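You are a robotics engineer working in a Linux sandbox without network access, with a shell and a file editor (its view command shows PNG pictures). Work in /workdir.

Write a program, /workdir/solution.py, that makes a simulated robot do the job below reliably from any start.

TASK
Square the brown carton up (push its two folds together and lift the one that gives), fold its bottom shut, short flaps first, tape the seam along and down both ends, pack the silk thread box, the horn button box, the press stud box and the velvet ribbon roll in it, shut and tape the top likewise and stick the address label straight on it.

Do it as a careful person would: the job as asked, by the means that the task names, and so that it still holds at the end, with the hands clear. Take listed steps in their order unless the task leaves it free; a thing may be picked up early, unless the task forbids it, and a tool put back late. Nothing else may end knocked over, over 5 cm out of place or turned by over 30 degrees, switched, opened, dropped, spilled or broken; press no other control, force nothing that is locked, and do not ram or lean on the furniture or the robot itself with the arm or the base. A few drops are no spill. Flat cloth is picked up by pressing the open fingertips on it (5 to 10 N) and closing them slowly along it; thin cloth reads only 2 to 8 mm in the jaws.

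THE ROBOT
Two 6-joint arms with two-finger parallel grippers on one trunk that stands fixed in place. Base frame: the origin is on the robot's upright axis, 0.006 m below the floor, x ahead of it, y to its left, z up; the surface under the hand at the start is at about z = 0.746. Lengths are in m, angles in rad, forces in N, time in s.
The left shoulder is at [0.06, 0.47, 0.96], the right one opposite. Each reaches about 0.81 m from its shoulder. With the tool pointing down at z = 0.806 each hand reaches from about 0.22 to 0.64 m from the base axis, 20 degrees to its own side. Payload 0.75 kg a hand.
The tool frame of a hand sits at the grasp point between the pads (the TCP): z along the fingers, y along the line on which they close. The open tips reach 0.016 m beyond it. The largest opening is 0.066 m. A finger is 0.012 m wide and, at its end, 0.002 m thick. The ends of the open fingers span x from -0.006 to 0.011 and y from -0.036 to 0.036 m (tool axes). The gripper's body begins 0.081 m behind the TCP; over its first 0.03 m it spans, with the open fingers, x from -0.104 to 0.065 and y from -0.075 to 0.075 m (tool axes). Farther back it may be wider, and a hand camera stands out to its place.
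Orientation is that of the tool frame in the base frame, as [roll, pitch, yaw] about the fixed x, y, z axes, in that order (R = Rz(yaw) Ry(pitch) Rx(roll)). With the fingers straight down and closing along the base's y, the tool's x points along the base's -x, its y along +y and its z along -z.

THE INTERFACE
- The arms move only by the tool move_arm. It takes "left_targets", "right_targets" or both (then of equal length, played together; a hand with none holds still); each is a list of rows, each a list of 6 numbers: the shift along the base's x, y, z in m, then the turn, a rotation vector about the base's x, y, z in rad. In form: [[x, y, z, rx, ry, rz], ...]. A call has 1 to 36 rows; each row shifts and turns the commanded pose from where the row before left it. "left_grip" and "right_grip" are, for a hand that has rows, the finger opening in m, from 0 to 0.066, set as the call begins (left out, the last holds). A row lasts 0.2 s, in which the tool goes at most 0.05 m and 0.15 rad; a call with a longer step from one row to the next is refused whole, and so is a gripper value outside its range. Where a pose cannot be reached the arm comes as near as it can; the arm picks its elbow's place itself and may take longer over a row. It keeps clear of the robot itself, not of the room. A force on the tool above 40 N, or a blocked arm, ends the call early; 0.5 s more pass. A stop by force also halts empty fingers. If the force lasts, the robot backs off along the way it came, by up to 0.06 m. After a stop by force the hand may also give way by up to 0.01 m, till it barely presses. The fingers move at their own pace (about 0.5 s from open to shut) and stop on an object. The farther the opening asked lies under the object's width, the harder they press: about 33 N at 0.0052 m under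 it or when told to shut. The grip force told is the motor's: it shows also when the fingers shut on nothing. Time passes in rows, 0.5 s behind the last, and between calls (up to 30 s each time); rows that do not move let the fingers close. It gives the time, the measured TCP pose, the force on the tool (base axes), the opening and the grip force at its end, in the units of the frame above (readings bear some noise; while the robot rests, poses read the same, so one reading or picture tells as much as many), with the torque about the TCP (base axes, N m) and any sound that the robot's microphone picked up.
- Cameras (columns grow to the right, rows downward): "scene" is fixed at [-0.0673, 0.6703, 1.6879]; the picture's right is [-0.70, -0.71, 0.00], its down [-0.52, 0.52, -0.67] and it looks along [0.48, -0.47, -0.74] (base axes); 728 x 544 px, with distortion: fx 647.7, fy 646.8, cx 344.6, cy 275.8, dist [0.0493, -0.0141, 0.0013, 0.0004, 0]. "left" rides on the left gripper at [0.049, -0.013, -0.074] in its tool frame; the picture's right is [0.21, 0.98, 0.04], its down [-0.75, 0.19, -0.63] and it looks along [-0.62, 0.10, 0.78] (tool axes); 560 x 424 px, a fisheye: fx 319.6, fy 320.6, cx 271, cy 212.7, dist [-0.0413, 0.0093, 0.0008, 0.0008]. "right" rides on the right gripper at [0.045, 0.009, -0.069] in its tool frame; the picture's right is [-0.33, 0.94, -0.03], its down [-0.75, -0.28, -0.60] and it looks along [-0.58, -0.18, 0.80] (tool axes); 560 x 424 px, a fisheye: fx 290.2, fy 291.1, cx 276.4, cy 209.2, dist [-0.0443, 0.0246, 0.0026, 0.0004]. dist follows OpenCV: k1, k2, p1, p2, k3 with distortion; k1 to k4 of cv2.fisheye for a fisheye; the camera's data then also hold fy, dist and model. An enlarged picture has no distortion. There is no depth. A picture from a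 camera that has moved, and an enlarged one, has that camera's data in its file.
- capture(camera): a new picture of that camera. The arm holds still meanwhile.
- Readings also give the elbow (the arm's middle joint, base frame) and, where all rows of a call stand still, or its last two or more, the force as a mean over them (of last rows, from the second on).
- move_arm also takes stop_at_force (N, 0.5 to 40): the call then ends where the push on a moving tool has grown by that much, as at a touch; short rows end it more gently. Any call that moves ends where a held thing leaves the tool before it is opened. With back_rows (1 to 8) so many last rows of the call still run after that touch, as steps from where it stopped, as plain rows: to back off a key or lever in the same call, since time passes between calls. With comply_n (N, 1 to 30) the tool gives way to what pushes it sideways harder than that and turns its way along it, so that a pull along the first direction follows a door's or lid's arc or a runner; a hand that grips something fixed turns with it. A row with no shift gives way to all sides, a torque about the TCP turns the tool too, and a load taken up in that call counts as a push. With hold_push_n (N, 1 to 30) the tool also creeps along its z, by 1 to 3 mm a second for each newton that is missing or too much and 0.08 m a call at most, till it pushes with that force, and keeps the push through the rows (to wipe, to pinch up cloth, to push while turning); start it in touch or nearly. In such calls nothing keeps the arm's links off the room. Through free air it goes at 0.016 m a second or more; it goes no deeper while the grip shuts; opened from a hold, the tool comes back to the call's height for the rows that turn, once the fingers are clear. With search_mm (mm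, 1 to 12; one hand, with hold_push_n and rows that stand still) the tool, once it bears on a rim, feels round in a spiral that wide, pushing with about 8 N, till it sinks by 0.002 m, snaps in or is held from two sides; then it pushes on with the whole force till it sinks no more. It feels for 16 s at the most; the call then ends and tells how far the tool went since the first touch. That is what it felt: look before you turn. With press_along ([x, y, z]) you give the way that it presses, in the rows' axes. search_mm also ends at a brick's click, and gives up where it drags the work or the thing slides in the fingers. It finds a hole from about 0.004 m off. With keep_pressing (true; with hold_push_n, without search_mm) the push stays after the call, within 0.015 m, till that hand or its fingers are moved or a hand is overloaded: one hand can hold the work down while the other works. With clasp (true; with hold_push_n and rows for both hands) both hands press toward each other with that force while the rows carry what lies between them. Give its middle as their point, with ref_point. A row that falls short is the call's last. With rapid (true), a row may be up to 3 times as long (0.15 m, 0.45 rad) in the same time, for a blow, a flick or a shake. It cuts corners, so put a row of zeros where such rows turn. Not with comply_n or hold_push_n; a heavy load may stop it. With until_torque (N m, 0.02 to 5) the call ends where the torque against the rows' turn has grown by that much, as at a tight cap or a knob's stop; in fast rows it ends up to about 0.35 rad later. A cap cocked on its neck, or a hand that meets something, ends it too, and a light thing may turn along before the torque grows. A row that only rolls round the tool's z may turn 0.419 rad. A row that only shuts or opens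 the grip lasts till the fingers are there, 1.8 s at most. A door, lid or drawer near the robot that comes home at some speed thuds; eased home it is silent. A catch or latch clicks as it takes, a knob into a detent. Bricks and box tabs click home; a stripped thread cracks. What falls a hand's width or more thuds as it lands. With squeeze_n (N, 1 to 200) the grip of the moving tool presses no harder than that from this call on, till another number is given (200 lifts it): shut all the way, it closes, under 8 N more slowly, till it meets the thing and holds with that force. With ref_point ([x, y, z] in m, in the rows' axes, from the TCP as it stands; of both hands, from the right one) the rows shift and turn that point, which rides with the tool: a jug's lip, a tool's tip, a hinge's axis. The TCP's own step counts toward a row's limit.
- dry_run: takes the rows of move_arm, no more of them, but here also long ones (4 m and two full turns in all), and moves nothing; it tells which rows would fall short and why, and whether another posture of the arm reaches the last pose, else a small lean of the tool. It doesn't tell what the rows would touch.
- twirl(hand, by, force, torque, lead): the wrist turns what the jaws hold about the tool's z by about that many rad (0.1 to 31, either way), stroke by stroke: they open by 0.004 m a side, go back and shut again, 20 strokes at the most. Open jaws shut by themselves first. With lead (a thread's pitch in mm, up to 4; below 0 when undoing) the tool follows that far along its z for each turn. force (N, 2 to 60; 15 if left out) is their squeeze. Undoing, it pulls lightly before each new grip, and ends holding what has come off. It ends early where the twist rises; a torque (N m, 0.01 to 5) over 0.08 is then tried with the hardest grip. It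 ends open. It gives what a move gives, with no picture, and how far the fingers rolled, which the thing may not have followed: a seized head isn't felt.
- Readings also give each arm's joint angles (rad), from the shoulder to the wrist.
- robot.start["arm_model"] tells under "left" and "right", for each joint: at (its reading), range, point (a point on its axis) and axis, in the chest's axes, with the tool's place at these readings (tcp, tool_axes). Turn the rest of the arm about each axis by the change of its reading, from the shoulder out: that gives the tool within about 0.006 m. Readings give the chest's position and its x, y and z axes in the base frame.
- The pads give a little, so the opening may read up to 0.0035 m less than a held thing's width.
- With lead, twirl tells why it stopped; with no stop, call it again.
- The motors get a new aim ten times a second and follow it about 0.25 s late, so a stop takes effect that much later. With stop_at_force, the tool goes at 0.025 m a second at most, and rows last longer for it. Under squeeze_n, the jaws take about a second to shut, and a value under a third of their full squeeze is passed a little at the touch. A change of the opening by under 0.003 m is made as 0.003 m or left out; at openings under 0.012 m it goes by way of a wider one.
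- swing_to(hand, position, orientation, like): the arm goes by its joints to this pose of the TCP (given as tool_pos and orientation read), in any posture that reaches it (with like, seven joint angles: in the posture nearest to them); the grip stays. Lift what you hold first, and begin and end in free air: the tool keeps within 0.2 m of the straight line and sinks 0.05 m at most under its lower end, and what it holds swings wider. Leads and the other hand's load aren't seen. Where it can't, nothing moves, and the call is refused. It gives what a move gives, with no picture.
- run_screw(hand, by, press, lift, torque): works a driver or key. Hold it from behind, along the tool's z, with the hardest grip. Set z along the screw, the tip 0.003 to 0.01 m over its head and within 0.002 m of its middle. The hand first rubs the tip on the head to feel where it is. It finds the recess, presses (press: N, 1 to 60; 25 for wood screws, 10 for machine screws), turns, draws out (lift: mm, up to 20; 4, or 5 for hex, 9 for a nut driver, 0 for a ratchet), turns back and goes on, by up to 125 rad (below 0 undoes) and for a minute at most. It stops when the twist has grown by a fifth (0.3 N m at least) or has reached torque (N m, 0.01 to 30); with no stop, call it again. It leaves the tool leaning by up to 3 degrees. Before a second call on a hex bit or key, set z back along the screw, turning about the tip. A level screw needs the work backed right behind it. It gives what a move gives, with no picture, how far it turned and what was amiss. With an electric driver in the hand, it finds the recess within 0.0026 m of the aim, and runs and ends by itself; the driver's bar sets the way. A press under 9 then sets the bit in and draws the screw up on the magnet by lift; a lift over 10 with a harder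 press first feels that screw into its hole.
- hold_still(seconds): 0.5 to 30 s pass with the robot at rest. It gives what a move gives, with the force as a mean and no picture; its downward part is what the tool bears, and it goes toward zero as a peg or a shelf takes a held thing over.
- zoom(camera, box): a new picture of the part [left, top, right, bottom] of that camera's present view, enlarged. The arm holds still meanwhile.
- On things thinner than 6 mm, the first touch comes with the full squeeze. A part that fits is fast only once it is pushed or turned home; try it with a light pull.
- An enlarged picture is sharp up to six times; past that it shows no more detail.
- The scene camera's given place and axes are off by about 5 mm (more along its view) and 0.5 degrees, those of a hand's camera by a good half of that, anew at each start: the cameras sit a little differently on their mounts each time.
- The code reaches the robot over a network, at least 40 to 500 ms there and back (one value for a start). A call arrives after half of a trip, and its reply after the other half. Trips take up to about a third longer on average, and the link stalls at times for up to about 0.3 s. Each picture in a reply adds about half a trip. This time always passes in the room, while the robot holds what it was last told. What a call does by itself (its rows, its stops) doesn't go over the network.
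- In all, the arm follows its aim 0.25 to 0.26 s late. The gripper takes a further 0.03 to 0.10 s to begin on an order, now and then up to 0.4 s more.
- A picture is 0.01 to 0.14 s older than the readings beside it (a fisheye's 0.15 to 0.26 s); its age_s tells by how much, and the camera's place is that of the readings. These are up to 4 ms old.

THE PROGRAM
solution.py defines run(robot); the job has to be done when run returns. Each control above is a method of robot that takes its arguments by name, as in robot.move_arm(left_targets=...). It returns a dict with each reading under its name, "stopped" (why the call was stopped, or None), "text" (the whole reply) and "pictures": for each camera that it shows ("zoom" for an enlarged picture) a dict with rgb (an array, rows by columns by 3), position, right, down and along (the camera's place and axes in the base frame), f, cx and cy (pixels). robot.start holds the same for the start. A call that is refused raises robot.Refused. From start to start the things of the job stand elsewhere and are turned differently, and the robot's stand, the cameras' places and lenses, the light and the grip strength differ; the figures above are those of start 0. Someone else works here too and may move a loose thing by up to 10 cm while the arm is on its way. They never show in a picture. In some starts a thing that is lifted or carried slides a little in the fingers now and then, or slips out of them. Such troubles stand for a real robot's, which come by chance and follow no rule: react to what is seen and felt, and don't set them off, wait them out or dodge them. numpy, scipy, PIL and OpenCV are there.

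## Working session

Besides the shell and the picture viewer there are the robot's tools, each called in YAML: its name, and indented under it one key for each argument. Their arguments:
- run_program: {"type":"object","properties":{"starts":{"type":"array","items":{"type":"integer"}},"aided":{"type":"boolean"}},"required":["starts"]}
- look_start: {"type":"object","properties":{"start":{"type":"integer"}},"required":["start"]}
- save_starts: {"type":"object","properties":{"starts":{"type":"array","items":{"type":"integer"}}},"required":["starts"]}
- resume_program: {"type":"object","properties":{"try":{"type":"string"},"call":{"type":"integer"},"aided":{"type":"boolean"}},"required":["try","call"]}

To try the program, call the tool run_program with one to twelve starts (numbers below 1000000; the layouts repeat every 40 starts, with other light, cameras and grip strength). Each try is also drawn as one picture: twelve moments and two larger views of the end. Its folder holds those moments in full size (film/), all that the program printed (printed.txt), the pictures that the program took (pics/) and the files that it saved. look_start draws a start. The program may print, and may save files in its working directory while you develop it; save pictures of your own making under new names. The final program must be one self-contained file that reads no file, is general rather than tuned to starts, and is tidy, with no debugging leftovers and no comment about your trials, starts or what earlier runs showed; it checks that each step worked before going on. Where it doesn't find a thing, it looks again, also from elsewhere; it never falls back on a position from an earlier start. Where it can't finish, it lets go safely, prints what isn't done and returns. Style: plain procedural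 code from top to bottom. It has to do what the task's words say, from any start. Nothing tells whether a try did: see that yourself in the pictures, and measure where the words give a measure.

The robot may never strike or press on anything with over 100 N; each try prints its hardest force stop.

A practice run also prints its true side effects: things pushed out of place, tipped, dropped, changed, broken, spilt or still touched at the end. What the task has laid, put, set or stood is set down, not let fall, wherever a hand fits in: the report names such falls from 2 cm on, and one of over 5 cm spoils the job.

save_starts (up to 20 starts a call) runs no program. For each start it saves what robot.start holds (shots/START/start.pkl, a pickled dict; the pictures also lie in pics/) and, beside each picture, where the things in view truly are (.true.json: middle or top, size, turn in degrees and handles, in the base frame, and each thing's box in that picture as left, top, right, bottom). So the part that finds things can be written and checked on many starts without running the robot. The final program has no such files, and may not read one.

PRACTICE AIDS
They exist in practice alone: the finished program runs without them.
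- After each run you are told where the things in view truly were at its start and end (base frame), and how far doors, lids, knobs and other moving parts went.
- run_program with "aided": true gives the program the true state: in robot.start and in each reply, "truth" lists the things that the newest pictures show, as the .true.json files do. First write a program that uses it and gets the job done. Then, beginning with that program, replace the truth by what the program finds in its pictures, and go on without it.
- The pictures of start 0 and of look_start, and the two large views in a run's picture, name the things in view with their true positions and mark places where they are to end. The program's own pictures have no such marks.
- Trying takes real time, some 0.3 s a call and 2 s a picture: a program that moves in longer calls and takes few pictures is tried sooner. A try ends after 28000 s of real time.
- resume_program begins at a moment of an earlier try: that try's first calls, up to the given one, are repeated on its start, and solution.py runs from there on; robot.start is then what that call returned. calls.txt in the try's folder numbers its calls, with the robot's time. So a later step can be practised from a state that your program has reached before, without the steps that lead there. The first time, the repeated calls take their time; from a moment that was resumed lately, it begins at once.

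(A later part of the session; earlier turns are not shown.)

```bash
cd /workdir; cat src/3_things.py src/4_sight.py
```

```text
# ---------------------------------------------------------------- the things of the job
# The standing carton has x across the seam, y along it and z up, from the middle of its walls.
# Its walls and upper flaps count round from +x; a flap's angle is 0 upright and 90 shut.

BOARD = np.array([0.18, 0.43])
HALF = np.array([0.0765, 0.1065])
HINGE = np.array([0.0505, 0.0465])
FLAP, CARD = 0.075, 0.0035
LID = HINGE[0] + CARD / 2
FLAPS = ("far flap", "left flap", "near flap", "right flap")
CARTON = ("walls", *FLAPS)
GOODS = {"silk thread box": (85, 45, 32), "horn button box": (60, 48, 30), "press stud box": (70, 42, 26),
         "velvet ribbon roll": (52, 52, 28)}
HANDLE, ROLLER, ROLLER_RADIUS = np.array([-0.03, -0.017, 0.016]), np.array([0.141, -0.051, 0.029]), 0.012
GUN_GRASP = tool(36, 0, 180)


def wall_frame(c, k, i, shear):
    """The middle of a wall, and axes with x out of its outer face and z up."""
    return c + k @ spin(Z, 90 * i + shear * (1 - i % 2)) @ X * HALF[i % 2], k @ spin(Z, 90 * i + shear * (i % 2))


def flap_frame(c, k, i, angle):
    """The middle of a flap's crease, and axes with x out of its outer face and z toward its edge."""
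    o, m = wall_frame(c, k, i, S["shear"])
    return o + m[:, 2] * HINGE[i % 2], m @ spin(Y, -angle)


def flap_block(c, k, i, angle):
    wide = HALF[1 - i % 2] * 1000 - 1
    return block(*flap_frame(c, k, i, angle), (-2, -wide, 0), (2, wide, FLAP * 1000))


def note_carton(c, k, flaps, shear=0.0):
    S.update(carton=(c, k), flaps=list(flaps), shear=shear)
    wide, high, depth = 1000 * HALF[::-1], 1000 * HINGE, 1000 * (c - S["board"][0])[2]
    S["room"]["walls"] = [block(*wall_frame(c, k, i, shear), (-2, -wide[i % 2], -depth), (2, wide[i % 2], high[i % 2]))
                          for i in range(4)]
    for i, name in enumerate(FLAPS):
        S["room"][name] = [flap_block(c, k, i, flaps[i])]


def note_flaps(angles):
    note_carton(*S["carton"], [angles.get(i, a) for i, a in enumerate(S["flaps"])], S["shear"])


def flat_block(o, k):
    return block(o, k, (-126, -362, 0), (126, 0, 12))


def tube_block(c, k):
    return c, k, np.r_[HALF + CARD / 2, HINGE[0] + FLAP]


def closed_block(c, k):
    return block(c, k, (-79, -109, -126), (79, 109, 53))


def gun_blocks(g, m):
    return [block(g, m, *corners) for corners in (
        ((-20, -24, 0), (90, 40, 58)), ((3, -47, 0), (67, 63, 58)), ((-153, -32, 12), (-20, -2, 46)),
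        ((60, -63, 0), (153, -25, 58)))]


def note_lying_gun(g, m):
    S["gun"], S["room"]["gun"] = (g, m), gun_blocks(g, m)


def ground(p):
    """The place under a point, on the board or on the table beside it."""
    o, b = S["board"]
    return np.r_[p[:2], o[2] - 0.012 * np.any(np.abs((p - o) @ b)[:2] > BOARD)]


# ---------------------------------------------------------------- cameras
# S["errors"] has, for each camera, its shift and turn on its mount; for a hand's camera there follow
# its arm's joint offsets and the shift and turn of that arm's base.

PART = {"left": slice(0, 18), "right": slice(18, 36), "scene": slice(36, 42)}
ARM_SPREAD = np.array([3, 3, 3, 4, 4, 4, 15, 7, 7, 35, 30, 30, 3, 2, 2, 5, 6, 1]) / 1000
ERROR_SPREAD = np.r_[ARM_SPREAD, ARM_SPREAD, [0.007] * 3, [0.009] * 3]
STRAY = np.repeat([0.0007, 0.002], 3)


def note_errors(errors):
    S["errors"] = errors
    for side in SIDES:
        e = errors[PART[side]]
        ZERO[side], BASE[side] = e[6:12], (SHOULDER[side] + e[12:15], rot(e[15:]))


def placed(camera, errors):
    """A camera with the place and axes that follow from these errors."""
    name, (p, m), (o, b) = camera["name"], camera["mount"], (np.zeros(3), np.eye(3))
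    e = errors[PART[name]]
    if name in SIDES:
        o, b = chain(camera["joints"] + e[6:12], SHOULDER[name] + e[12:15], rot(e[15:]))[2:]
    return dict(camera, position=o + b @ (p + e[:3]), axes=b @ rot(e[3:6]) @ m)


def prepared(name, picture):
    """A picture with its camera's true place, its slopes of brightness, and what the robot hides in it."""
    p, m = np.array(picture["position"]), np.column_stack([picture[axis] for axis in ("right", "down", "along")])
    camera = dict(picture, name=name, mount=(p, m), robot=STAND + [upper_arm(side, joints(side)) for side in SIDES])
    free = np.ones(picture["rgb"].shape[:2], np.float32)
    for side in SIDES:
        if side != name:
            camera["robot"] += arm_blocks(side, joints(side), width(side))
            continue
        o, b = as_read(side, joints(side))
        camera.update(mount=((p - o) @ b, b.T @ m), joints=joints(side) - ZERO[side])
        for finger in np.split(fingers(width(side)), 2):
            cv2.fillConvexPoly(free, cv2.convexHull(project(dict(camera, axes=m), o + finger @ b.T).astype(np.int32)), 0)
    camera["free"] = cv2.erode(free, np.ones((13, 13)), borderValue=0)
    camera["shade"] = np.log(cv2.GaussianBlur(np.float32(picture["rgb"]), (0, 0), 1.0) + 15)
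    camera["slopes"] = [cv2.Sobel(camera["shade"], -1, *order) / 8 * camera["free"][..., None] for order in ((1, 0), (0, 1))]
    return placed(camera, S["errors"])


def look(*names, at=None, span=0.2):
    """New pictures of these cameras, and an enlarged one of the scene round a point if it is in view."""
    wait(0.5)
    cameras = [prepared(name, S["robot"].capture(camera=name)["pictures"][name]) for name in names]
    if at is not None:
        scene = S["scene"]
        size, middle = np.array(scene["free"].shape[::-1]), project(scene, at)
        half = size / size[1] * min(size[1] / 2, span * scene["f"] / np.linalg.norm(at - scene["position"]))
        if np.all(middle > 0) and np.all(middle < size):
            middle = np.clip(middle, half, size - half)
            box = np.r_[middle - half, middle + half].astype(int).tolist()
            cameras.append(prepared("scene", S["robot"].zoom(camera="scene", box=box)["pictures"]["zoom"]))
    return cameras


def project(camera, points):
    x, y, z = np.moveaxis((points - camera["position"]) @ camera["axes"], -1, 0)
    k = camera.get("dist")
    if camera.get("model") == "fisheye":
        r = np.hypot(x, y) + 1e-12
        t = np.minimum(np.arctan2(r, z), 1.5)
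        s = t * (1 + k[0] * t ** 2 + k[1] * t ** 4 + k[2] * t ** 6 + k[3] * t ** 8) / r
        x, y = x * s, y * s
    else:
        x, y = x / np.maximum(z, 1e-3), y / np.maximum(z, 1e-3)
        if k is not None:
            r = np.minimum(x * x + y * y, 1.2)
            s = 1 + k[0] * r + k[1] * r ** 2 + k[4] * r ** 3
            x, y = x * s + 2 * k[2] * x * y + k[3] * (r + 2 * x * x), y * s + k[2] * (r + 2 * y * y) + 2 * k[3] * x * y
    return np.stack([camera["cx"] + camera["f"] * x, camera["cy"] + camera.get("fy", camera["f"]) * y], -1)


def sample(image, pixels):
    return cv2.remap(image, pixels.astype(np.float32), None, cv2.INTER_LINEAR)


# ---------------------------------------------------------------- fitting edges to pictures
# Edges are an array of short strokes, each a pair of points.

RED, BLUE = 0, 2


def strokes(*chains):
    """Edges along chains of corners, which are given in mm."""
    found = []
    for corners in map(np.array, chains):
        for a, b in zip(corners, corners[1:]):
            n = max(1, round(np.linalg.norm(b - a) / 7))
            found.append((a + np.outer((np.arange(n) + 0.5) / n, b - a))[:, None] + np.outer([0, 1], unit(b - a)))
    return np.vstack(found) / 1000


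def hidden(eye, points, blocks):
    """Which points lie behind blocks."""
    if not blocks:
        return np.zeros(len(points), bool)
    c, m, half = (np.array(v) for v in zip(*blocks))
    start, ray = (eye - c[:, None]) @ m, (points - eye) @ m + 1e-12
    ends = (-half[:, None] - start) / ray, (half[:, None] - start) / ray
    enter, leave = np.minimum(*ends).max(-1), np.maximum(*ends).min(-1)
    return ((enter < leave) & (leave > 0) & (enter < 1 - 0.007 / np.linalg.norm(points - eye, axis=1))).any(0)


def in_view(camera, points, blocks):
    free = sample(camera["free"], project(camera, points)[None])[0] > 0.9
    return free & ~hidden(camera["position"], points, [*blocks, *camera["robot"]])


def trace(camera, edges):
    """Where strokes lie in a picture, and their normals there."""
    pixels, ahead = project(camera, edges).swapaxes(0, 1)
    return pixels, (ahead - pixels)[:, ::-1] * [-1, 1] / np.linalg.norm(ahead - pixels, axis=1, keepdims=True)


def crossings(camera, pixels, normals, reach, rising):
    """How clearly an edge crosses each normal, from 0 to 1, at each pixel within reach.
    If a colour channel is named as rising, it must get brighter along the normal."""
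    places = pixels[:, None] + normals[:, None] * np.arange(-reach, reach + 1)[:, None]
    gx, gy = (sample(slope, places) for slope in camera["slopes"])
    nx, ny = normals.T[..., None, None]
    across, along = gx * nx + gy * ny, gy * nx - gx * ny
    steep = np.abs(across).max(-1) if rising is None else across[..., rising]
    clear = np.maximum(steep - 1.5 * np.abs(along).max(-1), 0) * (steep >= ndimage.maximum_filter1d(steep, 3))
    return clear / (clear + (0.04 if rising else 0.012))


def fit(model, mean, cov, rising=None, rounds=3):
    """Bring edges onto those in the pictures. model(values) lists (camera, edges, hiding blocks) for each picture;
    mean and cov tell what is known of the values. Gives the new mean and cov, and how clearly each stroke was found."""
    root, random, n = np.linalg.cholesky(cov), np.random.default_rng(0), len(mean)
    u, info, found = np.zeros(n), np.eye(n), np.zeros(1)
    for scope, thin in ((1, 3), (0.3, 1), (0.1, 1))[:rounds]:
        views, *nudged = (model(mean + root @ (u + d)) for d in np.vstack([np.zeros(n), np.eye(n) * 0.01]))
        rows, traced = [], []
        for i, (camera, edges, blocks) in enumerate(views):
            seen = np.flatnonzero(in_view(camera, edges[::thin, 0], blocks)) * thin
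            if len(seen):
                pixels, normals = trace(camera, edges[seen])
                rows.append(np.column_stack([((project(v[i][0], v[i][1][seen, 0]) - pixels) * normals).sum(1) * 100 for v in nudged]))
                traced.append((camera, pixels, normals))
        if not rows:
            break
        slope = np.vstack(rows)
        reach = int(min(90, 8 + 2.5 * scope * np.percentile(np.linalg.norm(slope, axis=1), 90)))
        clear = np.vstack([crossings(*t, reach, rising) for t in traced])
        peaks = np.argsort(-clear)[:, :8]
        clear, peaks = np.take_along_axis(clear, peaks, 1), peaks - reach
        steps, each = np.arange(-reach, reach + 1)[:, None], np.arange(len(slope))
        tries = random.normal(0, scope, (2000, n)) * np.linspace(0, 1.6, 2000)[:, None] ** 0.5

        def look_up(table):
            return table[each, np.clip(np.rint(tries @ slope.T), -reach, reach).astype(int) + reach]

        for blur, keep in ((reach / 10 + 1.5, 40), (reach / 25 + 1.5, 16), (1.2, 8)):
            near = clear[:, None] * np.exp(-0.5 * np.float32((peaks[:, None] - steps) / blur) ** 2)
            pull, weight = np.take_along_axis(peaks, near.argmax(2), 1), near.max(2)
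            weight[:, [0, -1]] = 0
            for _ in range(4):
                tries = tries[np.argsort(((tries + u) ** 2).sum(1) - 2 * look_up(weight).sum(1))[:keep]]
                weighted = look_up(weight)[:, None] * slope.T / (2 * blur) ** 2
                infos = weighted @ slope + np.eye(n)
                tries = np.linalg.solve(infos, weighted @ look_up(pull)[..., None] - u[:, None])[..., 0]
        u, info, found = u + tries[0], infos[0], look_up(weight)[0]
    return mean + root @ u, root @ np.linalg.inv(info) @ root.T, found


def oblong(x, y, z, middle=(0, 0)):
    return [(middle[0] + i * x, middle[1] + j * y, z) for i, j in ((1, 1), (-1, 1), (-1, -1), (1, -1), (1, 1))]


def circle(radius, z, middle=(0, 0)):
    return [(middle[0] + radius * math.cos(a), middle[1] + radius * math.sin(a), z) for a in np.linspace(0, 2 * np.pi, 37)]


def put(edges, o, m):
    return o + edges @ m.T


# These two have the dark board to their left. The flat carton is counted from the middle of its left fold.
BOARD_EDGES = strokes(oblong(*BOARD * 1000, 0), oblong(*BOARD * 1000, -12))
FLAT_EDGES = strokes([(126, -4, 6), (126, -146, 8)], [(126.5, -154, 13), (126.5, -356, 13)], [(0, 1.5, 7), (46, 1.5, 7)],
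                     [(54, -2.3, 7.5), (120, -2.3, 7.5)], [(120, -357, 13), (54, -357, 13)], [(46, -361, 12.5), (0, -361, 12.5)],
                     [(120, -147.3, 12.5), (54, -147.3, 12.5)], [(54, -152.6, 13), (120, -152.6, 13)])
FLAT_EDGES = np.vstack([FLAT_EDGES, FLAT_EDGES[:, ::-1] * [-1, 1, 1]])


def standing(v):
    """A place and level axes from x, y, z and a turn."""
    return np.array(v[:3]), rot(Z * v[3])


def best_fit(model, seeds, cov, rising=None):
    """The best fit from several first guesses."""
    fits = sorted((fit(model, seed, cov, rising, 1) for seed in seeds), key=lambda f: -(f[2] - 0.2).sum())
    return max((fit(model, f[0], cov, rising) for f in fits[:3]), key=lambda f: (f[2] - 0.2).sum())


def match(views):
    """How well edges lie on those in the pictures as they are. Of strokes that cover each other only one counts."""
    total = 0.0
    for camera, edges, blocks in views:
        seen = in_view(camera, edges[:, 0], blocks)
        if seen.any():
            pixels, normals = trace(camera, edges[seen])
            i, j = KDTree(pixels).query_pairs(7, output_type="ndarray").T
            covered = j[(j - i > 3) & (np.abs(((pixels[i] - pixels[j]) * normals[i]).sum(1)) < 3) & (np.abs((normals[i] * normals[j]).sum(1)) > 0.95)]
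            gains = crossings(camera, pixels, normals, 3, None)[:, 1:-1].max(1) - 0.25
            total += gains.sum() - gains[np.unique(covered)].clip(0).sum()
    return total


# ---------------------------------------------------------------- finding things
# A shape gives a thing's edges and blocks from its x, y, z, turn and further values.
# A hue is a direction in the plane of red against green and blue against green.

EYE, GAZE = np.array([0.045, 0, -0.087]), unit([-0.45, 0, 0.9])
HUES = dict(zip(GOODS, np.array([(0.22, 0.3), (-0.24, -0.33), (-0.12, 0.26), (0.8, -0.15)])))
CREAM = np.array([0.04, -0.11])
HUB = np.array([0.036, 0.0087, 0])
GUN_EDGES = strokes(circle(54.2, 54.3, HUB * 1000), circle(37.8, 54.3, HUB * 1000), oblong(65, 11, 42.8, (-87, -17.7)))
LABEL_EDGES = strokes(oblong(57, 38, 0))
FLAP_EDGES = [strokes([(0, -y, 4), (0, -y, 75), (0, y, 75), (0, y, 4)]) for y in (104, 74)]
WALL_EDGES = [[strokes([(1, -y, z), (1, y, z), (1, y, -low), (1, -y, -low)]) for y, z, low in walls]
              for walls in (((107, 50.5, 52), (77, 46.5, 50)), ((107, 50.5, 125.5), (77, 46.5, 123)))]


def watch(side, target, far, turn=0, tilts=(20, 10, 30, 0)):
    """Take a free hand to where its camera sees a point from its own side."""
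    heading = heading_of(target - SHOULDER[side]) + turn
    poses = ((target - m @ (EYE + GAZE * (far + more)), m) for more in (0, 0.06, -0.06, 0.12) for m in (
        tool(tilt, heading + swing, 0) for swing, tilt in product((0, 20, -20, 40, -40), tilts)))
< truncated lines 313-344 >
...][np.argsort(-votes[peaks])[:4]]


def round_about(mean):
    return [np.r_[mean[:4] + [x, y, 0, turn], mean[4:]] for x, y, turn in
            product(np.arange(-0.09, 0.1, 0.045), np.arange(-0.09, 0.1, 0.045), (-0.25, 0, 0.25))]


def shown(cameras, shape, blocks):
    """The model of a shape in pictures, among other blocks."""
    def model(v):
        edges, own = shape(v)
        return [(camera, edges, [*own, *blocks]) for camera in cameras]
    return model


def looks(what, target, *sides, span=0.2):
    """Pictures of a place: first from where the hands are, then with these free hands taken elsewhere."""
    yield look(*SIDES, at=target, span=span)
    for far, turn in ((0.3, 0), (0.36, 40), (0.42, -40)):
        for side in sides:
            watch(side, target, far + 0.12 * (len(sides) - 1) * (side == "left"), turn)
        yield look(*SIDES, at=target, span=span + 0.1)
    raise Trouble(f"the {what} can't be found")


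def locate(what, shape, mean, spread, least, own, *sides, rising=None):
    """Fit a shape where it is thought to be, or else round about; own names its blocks in the room."""
    for cameras in looks(what, shape(mean)[0].mean((0, 1)), *sides):
        for seeds in ([mean], round_about(mean)):
            v, _, found = best_fit(shown(cameras, shape, blocks_but("leaflet", "board", *own)), seeds, np.diag(spread) ** 2, rising)
            if found.mean() > least and len(found) > 30:
                return v


def table_model(cameras, flat):
    """The board, and the flat carton if asked, as the cameras see them. The values are the errors,
    the board's place and turn, the carton's x, y and turn, and a stray shift and turn of the camera."""
    def model(v):
        edges = [put(BOARD_EDGES, *standing(v[42:46]))] + [put(FLAT_EDGES, *standing(v[[46, 47, 44, 48]]))] * flat
        errors = v[:42] + np.tile(np.r_[v[49:], np.zeros(12)], 3)[:42]
        board = block(*standing(v[42:46]), (-179, -429, -12), (179, 429, 0))
        return [(placed(camera, errors), np.vstack(edges), [board]) for camera in cameras]
    return model


def find_board():
    """First values for the table's model, from a look over the whole table."""
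    middle = np.array([0.45, -0.2, 0.752])
    cov = np.diag(np.r_[ERROR_SPREAD, 0.025, 0.025, 0.01, 0.05, 0.02, 0.02, 0.08, STRAY] ** 2)
    watch("left", middle + Y * 0.25, 0.45, tilts=(0, 10))
    watch("right", middle - Y * 0.05, 0.5, -30, (0, 10))
    for cameras in looks("board with the flat carton", middle, *SIDES, span=1):
        seeds = (np.r_[S["errors"], middle + [x, y, 0], turn, np.zeros(9)] for x, y, turn in
                 product(np.arange(-0.09, 0.1, 0.06), np.arange(-0.3, 0.25, 0.06), np.arange(-0.3, 0.31, 0.12)))
        v = best_fit(table_model(cameras, False), seeds, cov, RED)[0]
        o, b = standing(v[42:46])
        seeds = (np.r_[v[:46], seed[[0, 1, 3]], v[49:]] for seed in round_about(np.r_[o + b[:, 1] * 0.18, v[45]]))
        v, _, found = best_fit(table_model(cameras, True), seeds, cov, RED)
        if found.mean() > 0.45:
            return np.r_[S["errors"], v[42:]], cov, cameras


def viewing_poses(side):
    """A round of very different postures in which a hand's camera sees the flat carton."""
    o, k = S["flat"]
    random, found = np.random.default_rng(1), []
    for _ in range(3000):
        m = tool(*random.uniform([0, -180, -180], [85, 180, 180]))
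        p = o - k[:, 1] * random.uniform(*((0, 0.1) if side == "left" else (0.1, 0.3))) - m @ (EYE + GAZE * random.uniform(0.27, 0.42))
        if len(found) < 60 and (m @ GAZE)[2] < -0.6 and p[2] > o[2] + 0.13 and margin(side, [(p, m)], 0.066, beside=resting(other(side))) > 0.02:
            found.append(postures(side, [(p, m)])[1][0])
    picked = [S[side]["q"]]
    for _ in range(9):
        picked.append(max(found, key=lambda q: np.linalg.norm((q - picked) * [2, 2, 2, 1, 1, 0.5], axis=1).min()))
    return [forward(side, q)[2:] for q in sorted(picked[1:], key=lambda q: q[5])]


def survey():
    """Find the board, and learn the errors of cameras and arms from many views of it."""
    def note_table():
        note_errors(v[:42])
        o, b = S["board"] = standing(v[42:46])
        S["flat"] = standing(v[[46, 47, 44, 48]])
        S["room"].update(board=[block(o, b, (-200, -600, -100), (600, 600, 0))],
                         leaflet=[block(o + b @ [0.2, 0, -0.012], b @ spin(Y, 30), (0, -280, 0), (100, 340, 300))])

    def learn(cameras):
        new = fit(table_model(cameras, True), np.r_[v[:49], 0 * STRAY], block_diag(cov[:49, :49], np.diag(STRAY ** 2)), RED)
        return new[:2] if new[2].mean() > 0.35 else (v, cov)

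    note_errors(np.zeros(42))
    S["scene"] = prepared("scene", S["robot"].start["pictures"]["scene"])
    S["room"] = {"board": [block(np.zeros(3), np.eye(3), (200, -900, 600), (900, 600, 850))]}
    v, cov, cameras = find_board()
    for camera in cameras[1::-1]:
        v, cov = learn([camera])
    note_table()
    o, b = S["board"]
    for side in SIDES[::-1]:
        travel(other(side), [(SHOULDER[other(side)] * [5, 1.2, 1.1], tool(0, 0, 0))])
        for i, at in enumerate(viewing_poses(side)):
            travel(side, [at])
            own, *enlarged = look(side, at=None if i % 3 else o + b[:, 1] * (i - 3) * 0.09, span=0.25)
            v, cov = learn([own])
            cameras += enlarged
    v, cov = learn(cameras[2:])
    note_table()
    S["scene"], *cameras = (placed(camera, v) for camera in (S["scene"], *cameras[:3]))
    bare = put(strokes(oblong(160, 410, 0))[:, 0], *S["board"])
    S["cast"] = dict.fromkeys(PART, 0)
    for camera in cameras:
        S["cast"][camera["name"]] = np.median(chroma(camera, bare[None, in_view(camera, bare, [])])[0], axis=0)


def values(o, m):
    return np.r_[o, heading_of(m[:, 1]) * DEG - np.pi / 2]


def find_flat():
    S["flat"] = standing(locate("flat carton", lambda v: (put(FLAT_EDGES, *standing(v)), []), values(*S["flat"]),
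                                [0.015, 0.015, 0.0005, 0.08], 0.45, CARTON, "right", rising=RED))
    S["room"]["walls"] = [flat_block(*S["flat"])]


def find_gun():
    """Find the tape gun's roll, and then which way its handle points."""
    def shape(v):
        return put(GUN_EDGES - HUB, *standing(v)), []

    g, k = S["gun"]
    mean, cov = values(ground(g + k @ HUB), k), np.diag([0.015, 0.015, 0.002, 0.1]) ** 2
    for cameras in looks("tape gun", g + Z * 0.05, "right"):
        model = shown(cameras, shape, blocks_but("leaflet", "board", "gun"))
        for seeds in ([mean], round_about(mean)):
            v = best_fit(model, seeds, cov)[0]
            v, _, found = best_fit(model, [np.r_[ground(v[:3]), v[3] + turn] for turn in np.arange(0, 6.1, 0.3)], cov)
            if found.mean() > 0.58 and len(found) > 60:
                hub, k = standing(v)
                return note_lying_gun(ground(hub) - k @ HUB, k)


def find_roller():
    """See how the tape gun sits in the jaws. Gives its shift and turn there."""
    def shape(v):
        roll = [(HUB + Z * 0.027, spin(Z, turn), np.array([0.039, 0.039, 0.025])) for turn in (0, 30, 60)]
        return put(put(GUN_EDGES, *gun_in_jaws(v)), *pose("right")), moved(moved(roll, *gun_in_jaws(v)), *pose("right"))

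    held, S["held"]["right"] = S["held"]["right"], []
    model = shown(look("right", at=pose("right")[0] - Z * 0.07), shape, [])
    S["held"]["right"] = held
    for shifts, swivels in (([0], range(-18, 19, 6)), (np.arange(-0.024, 0.025, 0.012), range(-40, 41, 10))):
        v, _, found = best_fit(model, [np.r_[x, 0, z, Y * swivel * DEG] for x, z, swivel in product(shifts, shifts, swivels)],
                               np.diag([0.004, 0.001, 0.004, 0.02, 0.06, 0.02]) ** 2)
        if found.mean() > 0.55:
            note_gun(*gun_in_jaws(v))
            return v
    raise Trouble("the tape gun can't be seen in the hand")


def label_shape(v):
    return put(LABEL_EDGES[:, ::-1], *standing(v)), []


def label_at(o, m, sides, under):
    """By how many degrees the label is turned from these axes, if it is seen at about this place."""
    model = shown(look(*sides, at=o), label_shape, blocks_but("leaflet", "board", *under))
    v, _, found = fit(model, values(o, m), np.diag([0.012, 0.012, 0.001, 0.1]) ** 2, BLUE)
    return heading_of(standing(v)[1][:, 0] @ m) if found.mean() > 0.48 and len(found) > 20 else None


def find_label():
    S["label"] = standing(locate("address label", label_shape, values(*S["label"]),
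                                 [0.015, 0.015, 0.001, 0.08], 0.45, ["label", "feeder"], "left", rising=BLUE))
    S["room"].update(feeder=[block(*S["label"], (-38, -60, -75), (85, 60, 1))], label=[block(*S["label"], (-58, -38, -3), (57, 38, 2))])


def find_good(name, side):
    """Find one of the goods by its cream top, fit its outline, and make sure by the colour of its sides."""
    half = np.array(GOODS[name]) / 2
    x, y, z = half * [1, 1, 2]
    if "roll" in name:
        edges, waist = strokes(circle(x, z), circle(x, 0)), strokes(circle(x, z / 2))
        cores = [(Z * z / 2, spin(Z, a), half * [0.72, 0.72, 1]) for a in (0, 30, 60)]
    else:
        edges = strokes(oblong(x, y, z), oblong(0.9 * x, 0.73 * y, z), oblong(x, y, 0), *zip(oblong(x, y, 0)[1:], oblong(x, y, z)[1:]))
        waist, cores = strokes(oblong(x, y, z / 2)), [(Z * z / 2, np.eye(3), half)]

    def shape(v):
        return put(edges * v[4], *standing(v)), moved([(c * v[4] / 1000, k, h * v[4] / 1000) for c, k, h in cores], *standing(v))

    def has_hue(v):
        points = put(waist[:, 0] * v[4], *standing(v))
        seen = np.concatenate([tinted(camera, points[None], HUES[name])[0, in_view(camera, points, blocks + shape(v)[1])] for camera in cameras])
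        return seen.sum() > 1 + 0.2 * len(seen)

    last = [c for c, _, _ in S["room"].pop(name, [])]
    around = ground(last[0] if last else S["label"][0] - X * 0.08) + Z * z / 1000
    blocks = blocks_but("leaflet", "board")
    cov = np.diag([0.01, 0.01, 0.002, 0.001 if "roll" in name else 0.15, 0.04]) ** 2
    for cameras in looks(name, around, side):
        for spot in [*cream_tops(cameras, HUES[name], around, blocks), *last]:
            seeds = [np.r_[ground(spot), turn, 1] for turn in np.arange(0, 3, 9 if "roll" in name else 0.4)]
            v, _, found = best_fit(shown(cameras, shape, blocks), seeds, cov)
            if found.mean() > 0.57 and len(found) > 30 and (has_hue(v) or any(np.linalg.norm((c - v[:3])[:2]) < 0.015 for c in last)):
                o, k = standing(v)
                S["room"][name] = [(o + Z * z * v[4] / 2000, k, half * v[4] / 1000)]
                return


def find_goods():
    """Find those of the goods whose places aren't known."""
    for name in GOODS:
        if name not in S["room"] and name not in S["packed"]:
            find_good(name, "left")


def tube_shape(c, k, shear, flaps, bottom_open):
    """Edges and thin blocks of the carton with its upper flaps at these angles."""
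    edges, blocks = [], []
    for i, angle in enumerate(flaps):
        o, m = wall_frame(c, k, i, shear)
        hinge, axes = o + m[:, 2] * HINGE[i % 2], m @ spin(Y, -angle)
        wide, high = 1000 * HALF[1 - i % 2], 1000 * HINGE[i % 2]
        edges += [put(FLAP_EDGES[i % 2], hinge, axes), put(WALL_EDGES[bottom_open][i % 2], o, m)]
        blocks += [block(hinge, axes, (-0.2, 4 - wide, 1), (0.2, wide - 4, 73)),
                   block(o, m, (-0.2, -wide, -high - 73 * bottom_open), (0.2, wide, high))]
    return np.vstack(edges), blocks


def find_lying():
    """Find the opened carton as it lies on its lower long wall."""
    o, k = S["flat"]

    def lying(v):
        c, m = standing(v)
        return c + m @ spin(X, -v[4]) @ Z * HALF[0], m @ spin(Y, -90), v[4]

    def shape(v):
        return tube_shape(*lying(v), v[5:], True)

    seeds = [np.r_[values(o + k @ [0, y - HALF[1], CARD / 2], k), shear, 0, 0, 0, 0]
             for y, shear in product(np.arange(-0.08, 0.09, 0.04), range(-15, 91, 15))]
    for cameras in looks("opened carton", lying(seeds[0])[0] + k[:, 1] * 0.08, *SIDES):
        v, _, found = best_fit(shown(cameras, shape, blocks_but("leaflet", "board", *CARTON)), seeds,
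                               np.diag([0.02, 0.02, 0.0005, 0.12, 8, 4, 4, 4, 4]) ** 2)
        if found.mean() > 0.35:
            c, m = standing(v)
            S["flat"] = c + m @ [0, HALF[1], -CARD / 2], m
            S["room"]["walls"] = [flat_block(*S["flat"]), *shape(v)[1]]
            return lying(v)


def find_carton(*free):
    """Find the standing carton and the angles of its upper flaps."""
    c, k = S["carton"]
    bottom_open = bool(c[2] - S["board"][0][2] > 0.09)
    spread = np.array([0.015, 0.015, 0.0005, 0.1, 6 if bottom_open else 1, *(1 if angle > 85 else 10 for angle in S["flaps"])])
    mean = np.r_[values(c, k), S["shear"], S["flaps"]]
    for cameras in looks("carton", c + Z * 0.02, *free):
        model = shown(cameras, lambda v: tube_shape(*standing(v), v[4], v[5:], bottom_open), blocks_but("leaflet", "board", *CARTON))
        for seeds in ([mean], round_about(mean)):
            v = best_fit(model, seeds, np.diag(spread) ** 2)[0]
            for i in () if S["taped"] else (7, 5, 6, 8):
                v[i] = max([v[i], *range(-78, 95, 2)], key=lambda angle: match(model(np.r_[v[:i], angle, v[i + 1:]]))
                           - (0.4 if mean[i] > 80 else 0.05) * min(abs(angle - mean[i]), 40))
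            v, _, found = fit(model, v, np.diag(np.r_[spread[:5] / 3, 2, 2, 2, 2]) ** 2)
            if found.mean() > 0.35:
                return note_carton(np.r_[v[:2], c[2]], standing(v)[1], [90] * 4 if S["taped"] else v[5:], v[4])


def gun_in_jaws(v):
    """The gun's place and axes in the hand, once it has shifted and turned about the pads."""
    axes = rot(v[3:]) @ GUN_GRASP.T
    return v[:3] - TIP - axes @ (HANDLE - GUN_GRASP @ TIP), axes


def note_gun(g, axes):
    S["roller"], S["room"]["gun"] = (g + axes @ ROLLER, axes), []
    S["load"]["right"], S["held"]["right"] = "gun", gun_blocks(g, axes)


def seen_tape(cameras):
    """How much more orange than the card beside it the seam is, from 30 mm down one end to as far down the other."""
    c, k = S["carton"]
    end = HALF[1] + CARD / 2
    stops = [(sign * end, LID - down, sign * Y) for sign, down in product((-1, 1), (0.012, 0.03))]
    stops += [(y, LID, Z) for y in np.linspace(-0.095, 0.095, 11)]
    found = []
    for y, z, normal in stops:
        points = c + np.array([(x, y, z) for x in (-0.01, -0.005, 0.005, 0.01, -0.055, -0.045, 0.045, 0.055)]) @ k.T
        tints = [chroma(camera, points[None])[0] @ [0.5, -0.85] for camera in cameras
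                 if unit(camera["position"] - points[0]) @ k @ normal > 0.25 and in_view(camera, points, blocks_but("leaflet", "board", *CARTON)).all()]
        found.append(max((tint[:4].mean() - tint[4:].mean() for tint in tints), default=np.nan))
    return np.array(found)
```

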